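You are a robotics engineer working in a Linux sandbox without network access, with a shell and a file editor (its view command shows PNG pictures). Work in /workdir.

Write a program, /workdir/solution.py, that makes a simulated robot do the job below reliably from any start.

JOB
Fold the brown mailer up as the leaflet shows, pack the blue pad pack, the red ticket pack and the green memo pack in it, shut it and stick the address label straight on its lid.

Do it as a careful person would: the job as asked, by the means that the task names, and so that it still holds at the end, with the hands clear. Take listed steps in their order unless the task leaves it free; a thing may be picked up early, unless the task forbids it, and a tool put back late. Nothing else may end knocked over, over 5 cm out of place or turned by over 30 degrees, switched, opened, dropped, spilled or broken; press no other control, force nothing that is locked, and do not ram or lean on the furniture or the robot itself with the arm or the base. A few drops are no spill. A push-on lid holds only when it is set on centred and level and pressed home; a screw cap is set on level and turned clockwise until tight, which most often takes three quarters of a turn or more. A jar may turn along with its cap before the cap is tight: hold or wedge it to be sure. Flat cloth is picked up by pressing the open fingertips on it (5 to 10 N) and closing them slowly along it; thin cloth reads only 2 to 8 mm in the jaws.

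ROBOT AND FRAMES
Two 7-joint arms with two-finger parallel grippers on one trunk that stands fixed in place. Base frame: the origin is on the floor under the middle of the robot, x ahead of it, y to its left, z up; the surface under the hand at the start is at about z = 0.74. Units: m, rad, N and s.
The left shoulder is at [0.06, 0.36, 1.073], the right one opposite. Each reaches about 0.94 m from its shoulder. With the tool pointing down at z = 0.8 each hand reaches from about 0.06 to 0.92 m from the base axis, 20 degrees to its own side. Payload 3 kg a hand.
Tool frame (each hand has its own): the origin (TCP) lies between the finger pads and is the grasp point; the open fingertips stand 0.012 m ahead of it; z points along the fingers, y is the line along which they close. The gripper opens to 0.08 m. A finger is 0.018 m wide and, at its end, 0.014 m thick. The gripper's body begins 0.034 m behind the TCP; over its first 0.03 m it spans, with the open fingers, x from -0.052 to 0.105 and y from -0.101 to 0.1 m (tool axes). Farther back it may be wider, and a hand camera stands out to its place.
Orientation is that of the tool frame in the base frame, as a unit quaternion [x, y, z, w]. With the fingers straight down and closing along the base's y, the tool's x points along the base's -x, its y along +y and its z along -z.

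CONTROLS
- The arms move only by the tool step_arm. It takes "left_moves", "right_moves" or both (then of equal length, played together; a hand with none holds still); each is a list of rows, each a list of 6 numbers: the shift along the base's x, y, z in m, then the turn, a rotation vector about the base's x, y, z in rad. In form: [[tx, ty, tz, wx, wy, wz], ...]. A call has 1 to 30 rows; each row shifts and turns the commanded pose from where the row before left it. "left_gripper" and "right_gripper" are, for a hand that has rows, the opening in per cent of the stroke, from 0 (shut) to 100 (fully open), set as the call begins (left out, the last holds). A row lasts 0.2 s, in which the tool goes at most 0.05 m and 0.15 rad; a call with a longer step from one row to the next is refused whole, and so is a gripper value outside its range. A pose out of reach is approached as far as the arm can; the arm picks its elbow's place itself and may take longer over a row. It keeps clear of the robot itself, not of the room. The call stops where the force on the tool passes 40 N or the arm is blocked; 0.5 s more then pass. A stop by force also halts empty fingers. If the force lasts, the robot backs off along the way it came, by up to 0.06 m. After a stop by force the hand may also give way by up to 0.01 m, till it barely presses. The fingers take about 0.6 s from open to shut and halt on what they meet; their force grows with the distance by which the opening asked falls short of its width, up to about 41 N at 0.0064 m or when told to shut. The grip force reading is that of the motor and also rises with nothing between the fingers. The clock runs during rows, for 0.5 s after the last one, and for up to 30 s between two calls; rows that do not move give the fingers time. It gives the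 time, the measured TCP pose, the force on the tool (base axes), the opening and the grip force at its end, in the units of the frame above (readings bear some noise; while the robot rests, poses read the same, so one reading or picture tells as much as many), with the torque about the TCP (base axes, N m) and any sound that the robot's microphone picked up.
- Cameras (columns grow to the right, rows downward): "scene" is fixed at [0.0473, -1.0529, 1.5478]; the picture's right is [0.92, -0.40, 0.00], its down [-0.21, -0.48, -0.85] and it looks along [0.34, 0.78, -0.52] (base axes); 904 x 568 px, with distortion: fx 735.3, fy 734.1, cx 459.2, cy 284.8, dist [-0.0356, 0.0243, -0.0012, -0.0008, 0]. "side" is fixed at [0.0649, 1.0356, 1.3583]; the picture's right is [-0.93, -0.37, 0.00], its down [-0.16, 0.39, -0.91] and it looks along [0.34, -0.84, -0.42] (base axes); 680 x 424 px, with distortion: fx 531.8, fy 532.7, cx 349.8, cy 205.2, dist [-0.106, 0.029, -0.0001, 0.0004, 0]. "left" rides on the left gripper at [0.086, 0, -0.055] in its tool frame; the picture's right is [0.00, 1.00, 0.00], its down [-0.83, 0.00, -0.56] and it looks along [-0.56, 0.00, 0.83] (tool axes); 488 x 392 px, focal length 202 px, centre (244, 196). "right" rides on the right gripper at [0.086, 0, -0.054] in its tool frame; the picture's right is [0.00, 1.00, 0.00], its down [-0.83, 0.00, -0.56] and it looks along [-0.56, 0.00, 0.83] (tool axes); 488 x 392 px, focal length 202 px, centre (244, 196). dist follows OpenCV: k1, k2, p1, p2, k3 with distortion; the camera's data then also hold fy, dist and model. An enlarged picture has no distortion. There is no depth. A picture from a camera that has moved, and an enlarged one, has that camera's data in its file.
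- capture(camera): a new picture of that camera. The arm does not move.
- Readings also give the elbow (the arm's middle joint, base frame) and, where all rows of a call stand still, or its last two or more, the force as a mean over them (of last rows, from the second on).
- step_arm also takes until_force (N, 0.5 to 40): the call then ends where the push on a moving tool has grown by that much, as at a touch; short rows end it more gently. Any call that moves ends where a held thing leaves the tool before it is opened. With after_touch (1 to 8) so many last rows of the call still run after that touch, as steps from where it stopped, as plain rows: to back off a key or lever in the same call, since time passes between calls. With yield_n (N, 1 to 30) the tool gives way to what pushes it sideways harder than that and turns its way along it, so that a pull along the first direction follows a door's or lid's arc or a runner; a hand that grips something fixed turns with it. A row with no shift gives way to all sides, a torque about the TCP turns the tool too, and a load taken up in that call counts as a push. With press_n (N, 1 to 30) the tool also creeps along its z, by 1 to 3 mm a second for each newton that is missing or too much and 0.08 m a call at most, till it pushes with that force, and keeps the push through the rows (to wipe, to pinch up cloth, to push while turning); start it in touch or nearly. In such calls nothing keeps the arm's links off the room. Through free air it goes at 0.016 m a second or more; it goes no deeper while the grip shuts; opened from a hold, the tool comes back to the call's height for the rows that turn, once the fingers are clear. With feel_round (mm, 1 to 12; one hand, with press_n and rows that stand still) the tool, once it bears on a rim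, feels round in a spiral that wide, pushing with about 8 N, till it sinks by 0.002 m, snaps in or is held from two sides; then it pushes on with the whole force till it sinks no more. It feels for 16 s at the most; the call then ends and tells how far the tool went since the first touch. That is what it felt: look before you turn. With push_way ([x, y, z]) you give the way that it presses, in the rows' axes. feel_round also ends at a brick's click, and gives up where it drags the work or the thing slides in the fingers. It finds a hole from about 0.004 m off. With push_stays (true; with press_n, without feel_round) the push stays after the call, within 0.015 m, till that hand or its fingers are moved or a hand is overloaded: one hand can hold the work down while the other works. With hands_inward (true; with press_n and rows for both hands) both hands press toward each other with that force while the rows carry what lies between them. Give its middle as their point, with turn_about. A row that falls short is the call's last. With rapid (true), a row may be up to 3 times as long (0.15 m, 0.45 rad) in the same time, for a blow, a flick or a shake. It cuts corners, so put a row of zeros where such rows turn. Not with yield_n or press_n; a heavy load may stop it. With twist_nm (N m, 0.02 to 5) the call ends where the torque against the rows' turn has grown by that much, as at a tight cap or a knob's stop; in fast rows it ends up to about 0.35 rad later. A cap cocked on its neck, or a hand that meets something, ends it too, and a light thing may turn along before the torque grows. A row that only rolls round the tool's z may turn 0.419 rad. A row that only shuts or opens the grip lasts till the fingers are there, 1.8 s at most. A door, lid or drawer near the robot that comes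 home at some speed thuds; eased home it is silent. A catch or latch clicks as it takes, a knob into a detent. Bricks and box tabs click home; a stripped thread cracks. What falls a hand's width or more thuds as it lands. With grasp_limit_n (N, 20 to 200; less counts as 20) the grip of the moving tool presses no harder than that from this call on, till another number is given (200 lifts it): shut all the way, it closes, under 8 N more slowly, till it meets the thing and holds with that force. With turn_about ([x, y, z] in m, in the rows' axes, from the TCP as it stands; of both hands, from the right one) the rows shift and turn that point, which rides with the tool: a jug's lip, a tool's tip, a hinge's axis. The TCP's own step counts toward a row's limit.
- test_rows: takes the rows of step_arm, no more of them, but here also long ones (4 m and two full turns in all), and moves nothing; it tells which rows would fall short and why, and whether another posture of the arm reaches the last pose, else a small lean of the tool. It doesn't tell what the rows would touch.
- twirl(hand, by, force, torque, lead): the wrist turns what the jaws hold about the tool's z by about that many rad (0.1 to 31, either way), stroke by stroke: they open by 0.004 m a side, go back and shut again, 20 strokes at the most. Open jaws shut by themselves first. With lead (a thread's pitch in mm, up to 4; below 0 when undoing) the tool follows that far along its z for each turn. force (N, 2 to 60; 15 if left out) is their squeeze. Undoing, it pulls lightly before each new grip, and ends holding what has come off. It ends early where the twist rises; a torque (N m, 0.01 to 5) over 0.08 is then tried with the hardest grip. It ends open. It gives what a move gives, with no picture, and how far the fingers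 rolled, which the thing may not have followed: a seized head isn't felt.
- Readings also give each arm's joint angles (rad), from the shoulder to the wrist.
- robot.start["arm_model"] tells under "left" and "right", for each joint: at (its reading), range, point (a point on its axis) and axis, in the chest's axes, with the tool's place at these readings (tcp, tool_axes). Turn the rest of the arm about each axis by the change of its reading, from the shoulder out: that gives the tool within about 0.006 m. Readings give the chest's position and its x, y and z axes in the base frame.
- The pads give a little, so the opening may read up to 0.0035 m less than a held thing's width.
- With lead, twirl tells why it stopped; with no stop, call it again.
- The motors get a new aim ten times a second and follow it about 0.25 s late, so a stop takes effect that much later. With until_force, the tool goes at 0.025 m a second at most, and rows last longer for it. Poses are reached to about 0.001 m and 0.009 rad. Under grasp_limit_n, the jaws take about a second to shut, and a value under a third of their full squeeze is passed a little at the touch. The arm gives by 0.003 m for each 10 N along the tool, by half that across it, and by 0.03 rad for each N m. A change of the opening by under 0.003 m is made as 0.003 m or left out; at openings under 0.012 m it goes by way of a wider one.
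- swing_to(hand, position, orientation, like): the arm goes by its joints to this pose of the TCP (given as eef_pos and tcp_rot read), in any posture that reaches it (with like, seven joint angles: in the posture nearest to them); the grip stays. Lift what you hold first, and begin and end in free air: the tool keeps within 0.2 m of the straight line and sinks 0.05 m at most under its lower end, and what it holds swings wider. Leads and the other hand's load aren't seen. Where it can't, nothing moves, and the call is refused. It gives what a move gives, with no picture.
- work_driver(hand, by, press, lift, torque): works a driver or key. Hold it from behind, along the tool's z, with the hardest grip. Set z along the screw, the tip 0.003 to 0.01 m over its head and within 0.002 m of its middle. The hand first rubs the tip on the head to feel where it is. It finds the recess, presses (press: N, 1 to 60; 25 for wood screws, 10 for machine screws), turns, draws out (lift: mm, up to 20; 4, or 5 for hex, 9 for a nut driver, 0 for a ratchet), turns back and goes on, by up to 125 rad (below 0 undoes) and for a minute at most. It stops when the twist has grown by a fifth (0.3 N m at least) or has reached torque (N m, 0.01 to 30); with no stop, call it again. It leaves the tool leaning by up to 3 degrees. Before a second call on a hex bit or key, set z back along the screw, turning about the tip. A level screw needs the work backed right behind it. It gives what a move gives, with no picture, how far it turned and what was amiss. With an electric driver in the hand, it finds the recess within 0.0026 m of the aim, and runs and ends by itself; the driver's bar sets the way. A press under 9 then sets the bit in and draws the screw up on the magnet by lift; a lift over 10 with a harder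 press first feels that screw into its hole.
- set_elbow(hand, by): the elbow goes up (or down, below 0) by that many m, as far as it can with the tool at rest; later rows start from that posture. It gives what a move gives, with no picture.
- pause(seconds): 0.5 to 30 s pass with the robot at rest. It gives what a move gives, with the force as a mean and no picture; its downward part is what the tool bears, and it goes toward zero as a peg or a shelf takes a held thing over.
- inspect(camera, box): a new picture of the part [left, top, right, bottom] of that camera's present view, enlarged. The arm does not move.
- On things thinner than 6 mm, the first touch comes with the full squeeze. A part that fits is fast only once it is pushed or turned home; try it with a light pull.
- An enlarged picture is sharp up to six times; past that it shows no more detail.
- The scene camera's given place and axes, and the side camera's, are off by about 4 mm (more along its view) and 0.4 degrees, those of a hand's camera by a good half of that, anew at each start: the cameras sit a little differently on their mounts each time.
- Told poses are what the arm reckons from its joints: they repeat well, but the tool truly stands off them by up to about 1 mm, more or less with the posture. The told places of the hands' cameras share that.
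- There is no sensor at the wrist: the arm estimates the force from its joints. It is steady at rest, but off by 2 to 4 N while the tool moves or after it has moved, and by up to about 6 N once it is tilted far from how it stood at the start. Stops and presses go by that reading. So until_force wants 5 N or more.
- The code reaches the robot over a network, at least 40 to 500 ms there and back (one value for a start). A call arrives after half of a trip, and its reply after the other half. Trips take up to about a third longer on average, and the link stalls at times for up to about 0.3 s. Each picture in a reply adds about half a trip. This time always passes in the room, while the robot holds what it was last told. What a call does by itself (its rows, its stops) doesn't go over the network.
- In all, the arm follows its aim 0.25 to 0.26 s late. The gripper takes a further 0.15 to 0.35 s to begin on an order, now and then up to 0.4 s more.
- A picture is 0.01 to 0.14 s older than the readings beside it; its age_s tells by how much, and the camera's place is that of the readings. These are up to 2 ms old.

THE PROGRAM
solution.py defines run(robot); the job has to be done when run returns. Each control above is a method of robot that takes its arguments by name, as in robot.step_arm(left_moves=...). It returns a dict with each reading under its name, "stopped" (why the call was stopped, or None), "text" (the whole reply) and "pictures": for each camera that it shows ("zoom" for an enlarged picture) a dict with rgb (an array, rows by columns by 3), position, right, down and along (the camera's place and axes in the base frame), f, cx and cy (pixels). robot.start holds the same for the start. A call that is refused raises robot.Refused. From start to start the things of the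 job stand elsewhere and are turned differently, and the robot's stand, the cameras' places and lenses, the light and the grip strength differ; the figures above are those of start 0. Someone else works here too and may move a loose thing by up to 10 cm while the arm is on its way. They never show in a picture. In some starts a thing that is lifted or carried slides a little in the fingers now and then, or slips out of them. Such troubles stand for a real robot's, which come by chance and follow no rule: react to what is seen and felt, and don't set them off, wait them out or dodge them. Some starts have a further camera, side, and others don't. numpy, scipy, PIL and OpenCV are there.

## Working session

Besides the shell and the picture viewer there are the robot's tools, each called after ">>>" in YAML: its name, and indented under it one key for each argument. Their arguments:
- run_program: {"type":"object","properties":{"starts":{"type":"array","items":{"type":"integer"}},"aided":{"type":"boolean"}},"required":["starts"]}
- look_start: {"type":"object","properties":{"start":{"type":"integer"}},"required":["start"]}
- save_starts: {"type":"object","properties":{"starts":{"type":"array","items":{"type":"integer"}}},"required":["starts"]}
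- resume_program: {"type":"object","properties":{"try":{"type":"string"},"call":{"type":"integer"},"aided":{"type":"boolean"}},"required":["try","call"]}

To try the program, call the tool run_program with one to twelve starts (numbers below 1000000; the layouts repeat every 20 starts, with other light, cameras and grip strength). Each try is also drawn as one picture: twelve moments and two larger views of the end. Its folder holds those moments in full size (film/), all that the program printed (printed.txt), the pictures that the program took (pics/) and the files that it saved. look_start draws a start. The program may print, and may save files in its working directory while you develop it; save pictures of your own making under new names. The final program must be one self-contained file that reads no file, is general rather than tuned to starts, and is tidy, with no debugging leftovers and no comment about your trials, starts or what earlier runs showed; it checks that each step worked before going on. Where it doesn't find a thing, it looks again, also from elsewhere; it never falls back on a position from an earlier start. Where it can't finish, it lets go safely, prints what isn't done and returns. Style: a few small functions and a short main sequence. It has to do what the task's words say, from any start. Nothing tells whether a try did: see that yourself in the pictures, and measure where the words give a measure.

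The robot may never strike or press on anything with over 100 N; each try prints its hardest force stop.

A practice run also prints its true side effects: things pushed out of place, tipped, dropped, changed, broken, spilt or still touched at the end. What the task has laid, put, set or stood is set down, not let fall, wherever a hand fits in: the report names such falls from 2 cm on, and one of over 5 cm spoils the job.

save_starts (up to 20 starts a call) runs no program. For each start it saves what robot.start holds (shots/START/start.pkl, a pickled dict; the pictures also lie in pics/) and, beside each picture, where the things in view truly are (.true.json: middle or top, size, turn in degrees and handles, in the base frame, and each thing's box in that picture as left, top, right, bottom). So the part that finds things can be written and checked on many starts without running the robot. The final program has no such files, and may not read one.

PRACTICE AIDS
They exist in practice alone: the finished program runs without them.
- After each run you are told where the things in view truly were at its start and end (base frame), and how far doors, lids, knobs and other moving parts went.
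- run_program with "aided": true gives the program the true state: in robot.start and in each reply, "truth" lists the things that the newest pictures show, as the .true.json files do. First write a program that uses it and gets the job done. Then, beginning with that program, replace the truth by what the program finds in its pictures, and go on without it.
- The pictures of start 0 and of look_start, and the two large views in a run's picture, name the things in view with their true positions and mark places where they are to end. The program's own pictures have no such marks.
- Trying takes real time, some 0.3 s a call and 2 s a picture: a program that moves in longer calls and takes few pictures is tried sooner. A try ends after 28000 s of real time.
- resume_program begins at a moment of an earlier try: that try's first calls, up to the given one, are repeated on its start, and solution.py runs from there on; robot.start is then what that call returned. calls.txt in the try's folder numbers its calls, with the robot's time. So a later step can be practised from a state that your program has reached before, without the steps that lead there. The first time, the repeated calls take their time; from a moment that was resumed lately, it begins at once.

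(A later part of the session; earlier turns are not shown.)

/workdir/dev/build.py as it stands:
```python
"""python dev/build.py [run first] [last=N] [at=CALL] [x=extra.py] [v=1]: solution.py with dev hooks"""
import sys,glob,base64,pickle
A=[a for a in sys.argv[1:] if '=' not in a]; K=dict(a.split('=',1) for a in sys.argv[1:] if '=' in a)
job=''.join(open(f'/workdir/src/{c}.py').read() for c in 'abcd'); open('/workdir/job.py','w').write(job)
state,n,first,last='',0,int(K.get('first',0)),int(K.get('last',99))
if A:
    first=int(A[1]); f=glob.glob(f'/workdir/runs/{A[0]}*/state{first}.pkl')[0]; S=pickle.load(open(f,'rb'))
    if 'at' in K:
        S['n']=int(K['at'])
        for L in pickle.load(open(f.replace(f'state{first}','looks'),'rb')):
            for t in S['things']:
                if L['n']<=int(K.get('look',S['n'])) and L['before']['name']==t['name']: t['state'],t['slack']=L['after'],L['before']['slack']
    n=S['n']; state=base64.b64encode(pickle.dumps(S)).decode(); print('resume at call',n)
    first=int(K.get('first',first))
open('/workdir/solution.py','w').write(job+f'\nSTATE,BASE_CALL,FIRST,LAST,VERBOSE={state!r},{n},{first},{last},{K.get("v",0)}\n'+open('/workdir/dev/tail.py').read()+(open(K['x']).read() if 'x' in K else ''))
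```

```bash
cd /workdir && export OMP_NUM_THREADS=1 OPENBLAS_NUM_THREADS=1 && python dev/build.py && wc -l src/*.py job.py solution.py && cat dev/tail.py | head -120
```

```text
   458 src/a.py
   269 src/b.py
   694 src/c.py
   310 src/d.py
  1731 job.py
  1845 solution.py
  5307 total


# ---------------------------------------------------------------- dev hooks
import base64, pickle, sys, time, traceback
np.set_printoptions(precision=1, suppress=True, linewidth=200)
import builtins
LOG = open('log.txt', 'w')
def log(*a):
    builtins.print(*a, file=LOG, flush=True)
    if VERBOSE: builtins.print(*a)
def print(*a):
    builtins.print(*a, file=LOG, flush=True); builtins.print(' '.join(map(str, a))[:170])
SHORT = lambda n: (n.replace('brown mailer ', '').replace('lid wing', 'wing').replace('wall top', 'top').replace(' wall', '').replace(' flap', ''))
TINY = lambda n: n.replace('left ', 'l').replace('right ', 'r').replace('front ear', 'fe').replace('back ear', 'be')
class Spy:
    def __init__(s, robot):
        s.r, s.start, s.Refused, s.n, s.truth, s.t, s.looks = robot, dict(robot.start), robot.Refused, BASE_CALL, {}, 0, []
        s.note(s.start)
    def note(s, r):
        for t in r.get('truth') or []: s.truth[t['name']] = dict(t, when=s.n)
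        s.t = r.get('time_s', s.t)
    def __getattr__(s, name):
        def f(**k):
            s.n += 1
            r = getattr(s.r, name)(**k); s.note(r)
            odd = [l for l in r['text'].split('\n') if any(w in l for w in ('heard', 'out of reach', 'fell short', 'meet'))]
            if (r.get('stopped') and 'as much as was asked' not in r['stopped']) or odd:
                (log if 'click' in str(odd) else print)(f'   #{s.n} {where()}', (r.get('stopped') or '')[:90], [l[:110] for l in odd])
            if name == 'step_arm' and 'press_n' not in k:
                for h in ('left', 'right'):
                    if h + '_moves' in k and np.linalg.norm(r[h + '_force']) > 15: log(f'   #{s.n} {where()} {h} F', np.array(r[h + '_force']))
            return r
        return f
def where():
    f = sys._getframe(2)
    while f.f_code.co_name in ('go', 'travel', 'call', 'touch', 'rise', 'approach', 'grip', 'press', 'take_posture', 'view', '<listcomp>', '<lambda>', 'locate', 'look', 'recognise', 'spy_recognise', 'perform'): f = f.f_back
    return f.f_code.co_name
_recognise, _fit, _view, _best = Bench.recognise, fit, Hand.view, Bench.best_place
def spy_view(hand):
    v = _view(hand); v.call, v.hand, v.width = hand.bench.robot.n, hand.name, 1000 * hand.reading('gripper_width'); return v
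def spy_fit(thing, views, *a):
    thing.q = _fit(thing, views, *a); return thing.q
def versus(spy, thing):
    T = {n: t for n, t in spy.truth.items() if t['when'] >= spy.n - 3}; o = ''
    t = T.get(thing.name)
    if t:
        e = thing.place - [1000 * t['centre'][0], 1000 * t['centre'][1], t['yaw'] + 90 * (thing.colour in ('brown', 'white'))]
        e[2] = (e[2] + 90) % 180 - 90; o = f' err{e}' + (f" tilt{t['tilt']}" if t['tilt'] > 1 else '')
    if thing.colour == 'brown':
        now = {SHORT(n): t['now'] for n, t in T.items() if 'now' in t}
        o += ' ' + ' '.join(f'{TINY(k)}={thing.state[k]:.0f}' + (f'/{now[k]:.0f}' if k in now else '') for k in thing.panels
                            if k in thing.fresh0 or abs(now.get(k, thing.state[k]) - thing.state[k]) > 4)
    if thing.colour == 'white': o += f" slope{thing.state['slope']:.0f} pitch{thing.state['pitch']:.0f} z{thing.state['z']:.0f}"
    return o
def spy_recognise(bench, thing, views):
    thing.q = 0
    before = copy(thing); before.state, before.slack = dict(thing.state), dict(thing.slack); thing.fresh0 = list(thing.fresh)
    ok = _recognise(bench, thing, views); spy = bench.robot; shown = showing(thing, views)
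    spy.looks.append(dict(n=spy.n, before=vars(before), after=dict(thing.state), ok=ok, views=[(v.call, v.hand) for v in views], widths=[v.width for v in views],
                          truth={n: t for n, t in spy.truth.items() if t['when'] >= spy.n - 3},
                          cams={h.name: (h.mount.copy(), h.table_colour) for h in bench.hands}))
    text = versus(spy, thing)
    if True:
        (log if ok else print)(f' #{spy.n} {spy.t:.0f}s {where()} {thing.colour}{"" if ok else " NOT FOUND"} {thing.place} q{thing.q:.2f} s{shown:.2f}{text}')
    return ok
def spy_best(bench, *a, **k):
    place = _best(bench, *a, **k)
    if not bench.rehearsing: log('  place', place if not isinstance(place, dict) else np.array(list(place.values())))
    return place
Bench.recognise, fit, Hand.view, Bench.best_place = spy_recognise, spy_fit, spy_view, spy_best
def snapshot(bench):
    return dict(n=bench.robot.n, start={k: bench.robot.start[k] for k in ('arm_model', 'chest position')},
                things=[vars(t) for t in (bench.mailer, bench.label, *bench.packs)],
                hands=[{k: v for k, v in vars(h).items() if k not in ('bench', 'arm', 'go')} for h in bench.hands],
                maps={k: np.packbits(getattr(bench, k)) for k in ('table', 'clutter') if getattr(bench, k) is not None})
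def run(robot):
    spy = Spy(robot); state = pickle.loads(base64.b64decode(STATE)) if STATE else None
    if state: spy.start.update(state['start'])
    bench = Bench(spy)
    if state:
        for t, d in zip((bench.mailer, bench.label, *bench.packs), state['things']): t.state.update(d['state']); t.slack, t.fresh = d['slack'], d['fresh']
        for h, d in zip(bench.hands, state['hands']): vars(h).update(d); h.reckon()
        for k, m in state['maps'].items(): setattr(bench, k, np.unpackbits(m)[:GRID[..., 0].size].reshape(GRID.shape[:2]) > 0)
    t0 = time.process_time()
    try:
        SETUP(bench); i = FIRST - 1
        for i, (name, stage) in list(enumerate(STAGES))[FIRST:LAST]:
            pickle.dump(snapshot(bench), open(f'state{i}.pkl', 'wb'))
            log(f'== {i} {name} #{spy.n} {spy.t:.0f}s cpu {time.process_time() - t0:.0f}')
            if not succeeds(bench, name, stage): print('NOT DONE'); break
        else: pickle.dump(snapshot(bench), open(f'state{i + 1}.pkl', 'wb')); print(f'END #{spy.n} {spy.t:.0f}s cpu {time.process_time() - t0:.0f}')
    except Exception: traceback.print_exc(file=sys.stdout)
    pickle.dump(spy.looks, open('looks.pkl', 'wb'))
def SETUP(bench): pass
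def probe(bench, hand, tag='', keys=('outer', 'top', 'inner'), camera='scene'):
    spy = bench.robot; F, w, clicks = hand.reading('force'), 1000 * hand.reading('gripper_width'), bench.clicks
    g = hand.reading('grasp_force'); spy.capture(camera=camera); T = spy.truth
    now = {SHORT(n): t['now'] for n, t in T.items() if 'now' in t and t['when'] == spy.n}; m = T['brown mailer']
    e = np.linalg.inv(bench.mailer.frame) @ [1000 * m['centre'][0], 1000 * m['centre'][1], 1000 * m['centre'][2] - 740, 1]
    R = bench.mailer.frame[:3, :3]
    if keys[0] == 'outer':
        a = np.radians(np.cumsum([now.get(f'{hand.name} {k}', np.nan) for k in keys])); tab = 83.2 + 1.5j + np.exp(1j * a) @ [71, 6.7, 72]
        p = (np.linalg.inv(bench.mailer.frame) @ hand.measured() @ [0, 0, 12, 1]); tag += f' tab{tab.real:.1f},{tab.imag:.1f} tip{p[1] * hand.sign:.1f},{p[2]:.1f} '
    print(f'#{spy.n} {tag}', *[f"{now.get(k if k in now else f'{hand.name} {k}', np.nan):.0f}" for k in keys], f"b{now.get('back', np.nan):.0f} f{now.get('front', np.nan):.0f} t{m['tilt']}",
          np.rint(e[:3]).astype(int), f'w{w:.0f} g{g:.0f}', np.rint(F @ R).astype(int), 'CLICK' * (clicks > getattr(bench, 'clicks0', 0))); bench.clicks0 = clicks
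def probing(bench, hand, **k):
    go = hand.go
    def probed(*a, **o):
        r = go(*a, **o)
        if not bench.rehearsing: probe(bench, hand, str(sys._getframe(1).f_lineno), **k)
        return r
    hand.go = probed
```

```bash
cd /workdir && cat src/d.py
```

```text
# --------------------------------------------------------------------- stages

PLACES = np.mgrid[330:620:12, -200:201:12, -30:31:7.5].reshape(3, -1).T.astype(float)


def shifts(box):
    """The places that the mailer can be dragged to."""
    return box.place + np.mgrid[-150:151:4, -150:151:10, :1].reshape(3, -1).T


def crease(hand, stroke, fold, least, most):
    """Make a fold with the stroke, unless it is there already, and see that it stays within these angles."""
    bench, box = hand.bench, hand.bench.mailer
    if least <= box.state[fold] <= most and not bench.rehearsing:
        return
    try:
        perform(hand, lambda: (stroke(hand, box), hand.park()))
    finally:
        box.expect(fold, (least + most) / 2)
    bench.locate(box)
    bench.check(least <= box.state[fold] <= most, f'the fold "{fold}" stands at {box.state[fold]:.0f} degrees')


def while_held(holder, hold, work, liked, **needs):
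    """Take hold of the mailer, slide it to where there is room for the work, and do that."""
    bench, box = holder.bench, holder.bench.mailer
    bench.locate_all()
    place = bench.best_place(lambda: (hold(holder, box), work()), liked, PLACES, **needs)

    def action():
        hold(holder, box)
        carry(holder, box, **place)
        holder.other.park()
        bench.locate(box)
        work()

    perform(holder, action)


def drag_to(hand, top, work, liked, **needs):
    """Drag the mailer, by its face at the height `top`, to where there is room for the work."""
    bench, box = hand.bench, hand.bench.mailer
    bench.locate_all()
    for _ in range(5):
        place = bench.best_place(work, (*liked, box.state['yaw']), shifts(box), **needs)
        if abs(place['x'] - box.state['x']) < 6 and abs(place['y'] - box.state['y']) < 25:
            return
        perform(hand, lambda: drag(hand, box, place, top))


def move_pack(hand, pack, put):
    """Pick the pack up, with whichever grip is easiest, and `put(along, tilt)` it somewhere."""
    def way(along, tilt):
        return lambda: (fetch(hand, pack, along, tilt), put(along, tilt), hand.park())

    perform(hand, *[way(along, tilt) for tilt in (15, 0, -15) for along in (U, -U)])


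def make_room(bench):
    """Set aside the packs that lie where the mailer is going to be while it is still wide."""
    hand = bench.left
    bench.locate(*bench.packs)
    bench.claimed = footprint([])
    bench.rehearse(lambda: (raise_front_wall(bench), raise_back_wall(bench), close_side(bench, hand)))
    for pack in bench.packs:
        if (grown(bench.claimed, 5) & footprint(pack.solids(pack.frame))).any():
            place = bench.spare_place(pack)
            move_pack(hand, pack, lambda along, tilt: set_down(hand, pack, along, tilt, place))
            bench.locate(pack)


def raise_front_wall(bench):
    box, hand, holder = bench.mailer, bench.right, bench.left

    def pinned(u, force, stroke, least, most):
        pin(holder, box, u * U + 15 * holder.out, U, 42, -U, force)
        crease(hand, stroke, 'front', least, most)
        holder.rise(40)

    def work():
        hand.park()
        if box.state['front'] < 14:
            pinned(0, 12, lift_front_wall, 14, 48)
        pinned(33, 16, fold_front_wall, 68, 98)
        holder.park()

    drag_to(holder, CARD, lambda: (work(), hold_front(hand, box)), (460, 30))
    perform(holder, work)


def raise_back_wall(bench):
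    box, hand, holder = bench.mailer, bench.left, bench.right

    def pin_side():
        release_front(holder, box)
        pin(holder, box, 180 * holder.out, holder.out, 24, holder.out, grip=50)

    def start():
        break_back_crease(holder, box)
        box.expect('back', 25)
        reach_under_tuck(hand, box)
        box.expect('back', 38)
        pin_side()
        box.expect('back', 79)
        sweep_back_wall(hand, box)
        hand.park()

    def work():
        if box.state['back'] < 60:
            perform(hand, start)
            bench.locate(box)
            bench.check(box.state['back'] > 60, 'the back wall did not come up')
        else:
            pin_side()
        box.state['back'] = min(box.state['back'], 78)
        crease(hand, crease_back_wall, 'back', 79, 93)
        unpin(holder)

    while_held(holder, hold_front, work, (470, 20, 13))


def close_side(bench, hand):
    """Turn both ears in and roll the side wall over them."""
    box, holder = bench.mailer, hand.other
    first = box.state[f'{holder.name} top'] < 45

    def back_ear(hand, box):
        carry(holder, box, pitch=20)
        fold_back_ear(hand, box)
        hand.park()
        carry(holder, box, pitch=0)
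        box.expect('back', box.state['back'])

    def roll():
        raise_side(hand, box)
        if not first:
            release_front(holder, box)
            holder.park()
        lock_side(hand, box)
        hand.park()

    def work():
        crease(hand, back_ear, f'{hand.name} back ear', 60, 120)
        crease(hand, fold_front_ear, f'{hand.name} front ear', 60, 120)
        if first:
            perform(hand, lambda: (nudge_back_wall(hand, box), hand.park()))
        perform(hand, roll)
        if first:
            release_front(holder, box)
            holder.park()

    if box.state[f'{hand.name} outer'] != 90:
        while_held(holder, hold_front, work, (525, 20 - 40 * hand.sign, -3 + 4 * hand.sign))
    for ear in ('front ear', 'back ear'):
        box.fix(f'{hand.name} {ear}', 90)
    box.state.update(front=89, back=89)
    box.slack.update(lid=3, tuck=4)


def fold_lid_flaps(bench, hand):
    """Fold the hand's wing in; after the second wing, lay the lid back."""
    box, holder = bench.mailer, hand.other

    def lay_back(hand, box):
        open_lid(hand, box)
        box.expect('tuck', 60)

    def work():
        crease(hand, fold_wing, f'{hand.name} wing', 60, 124)
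        box.fix(f'{hand.name} wing', 92)
        if box.state[f'{holder.name} wing'] > 45:
            crease(hand, lay_back, 'lid', -75, -39)
        release_side(holder, box)
        holder.park()

    while_held(holder, hold_side, work, (510, 40 * hand.sign, -7 * hand.sign))


def put_in(hand, pack, floor):
    bench, box = hand.bench, hand.bench.mailer

    def put(_, tilt):
        stow(hand, box, pack, floor, tilt)
        bench.check(hand.sees(pack), f'the {pack.name} is not in the mailer')

    bench.locate(box, others=[pack])
    move_pack(hand, pack, put)


def pack_up(bench):
    box, hand, holder = bench.mailer, bench.left, bench.right

    def leave():
        release_front(hand, box)
        hand.park()
        if bench.rehearsing:
            pin_rim(holder, box)
            lower_lid(hand, box)

    def work():
        pin_rim(holder, box)
        for count, pack in enumerate(bench.packs):
            if not pack.state['z']:
                put_in(hand, pack, CARD + count * PACK_HEIGHT)
        unpin(holder)

    while_held(hand, hold_front, leave, (500, -30, 0), pack_room=85)
    perform(holder, work)


def shut_lid(bench):
    box, hand, holder = bench.mailer, bench.left, bench.right

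    def shut(hand, box):
        tuck_in(hand, box)
        box.fix('tuck', 90)

    def work():
        pin_rim(holder, box)
        bench.locate(box)
        if box.state['lid'] < -39:
            perform(hand, lambda: (nudge_wing(hand, box), hand.park()))
        if box.state['lid'] < 60:
            crease(hand, lower_lid, 'lid', 16, 50)
        crease(hand, shut, 'lid', 86, 96)
        unpin(holder)

    bench.locate(box)
    perform(holder, work)


def bring_label(bench):
    """Peel the label off, lay it straight on the lid and tack it there."""
    box, label, hand, helper = bench.mailer, bench.label, bench.right, bench.left

    def carry_over():
        hand.go(corner_grip(label_spot(box), HOVER + 60 * H), step=20)
        bench.locate(box)
        hand.go(corner_grip(label_spot(box), HOVER), step=12, wait=2)

    def lay():
        frame = straighten_label(hand, label, box)
        lay_label(hand, frame)
        label.put(label_spot(box))
        tack_label(helper, label.frame)
        leave_label(hand, frame)
        hand.park()
        unpin(helper)

    def bring():
        peel(hand, label)
        bench.check(not helper.sees(label), 'the label stays on its feeder')
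        carry_over()
        perform(helper, lay)

    if label.state['z'] < LABEL_HEIGHT:
        return
    bench.locate(box, label)
    apron = placed(label.frame, prism(oblong(-140, 0, -200, 60), 0, 0))
    drag_to(helper, RIM, lambda: (carry_over(), lay_label(hand, label_spot(box))), (500, 0), keep_off=[apron])
    perform(hand, bring)


def press_label(bench):
    box, label, hand = bench.mailer, bench.label, bench.left
    bench.locate(box, label)
    perform(hand, lambda: (smooth_label(hand, label.frame), hand.park()))
    bench.locate(box, label)
    shift, turn = twist(label.frame, label_spot(box))
    bench.check(np.abs(shift).max() < 15 and abs(turn[2]) < 5, 'the label is not straight on the lid')
    bench.check(box.state['lid'] > 86, 'the lid has come open')


STAGES = [
    ('find the things', Bench.survey),
    ('make room', make_room),
    ('raise the front wall', raise_front_wall),
    ('raise the back wall', raise_back_wall),
    ('close the left side', lambda bench: close_side(bench, bench.left)),
    ('close the right side', lambda bench: close_side(bench, bench.right)),
    ('fold the right wing', lambda bench: fold_lid_flaps(bench, bench.right)),
    ('fold the left wing and the tuck', lambda bench: fold_lid_flaps(bench, bench.left)),
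    ('put the packs in', pack_up),
    ('shut the lid', shut_lid),
    ('lay the label on the lid', bring_label),
    ('press the label down', press_label),
]


def succeeds(bench, name, stage):
    """Try a stage up to three times; each try takes up what is left of it."""
    for _ in range(3):
        try:
            stage(bench)
            return True
        except Trouble as trouble:
            print(f'{name}: {trouble}')
            bench.let_go()
    return False


def run(robot):
    bench = Bench(robot)
    for index, (name, stage) in enumerate(STAGES):
        if not succeeds(bench, name, stage):
            print('not done:', '; '.join(name for name, _ in STAGES[index:]))
            return
    print('done')
```

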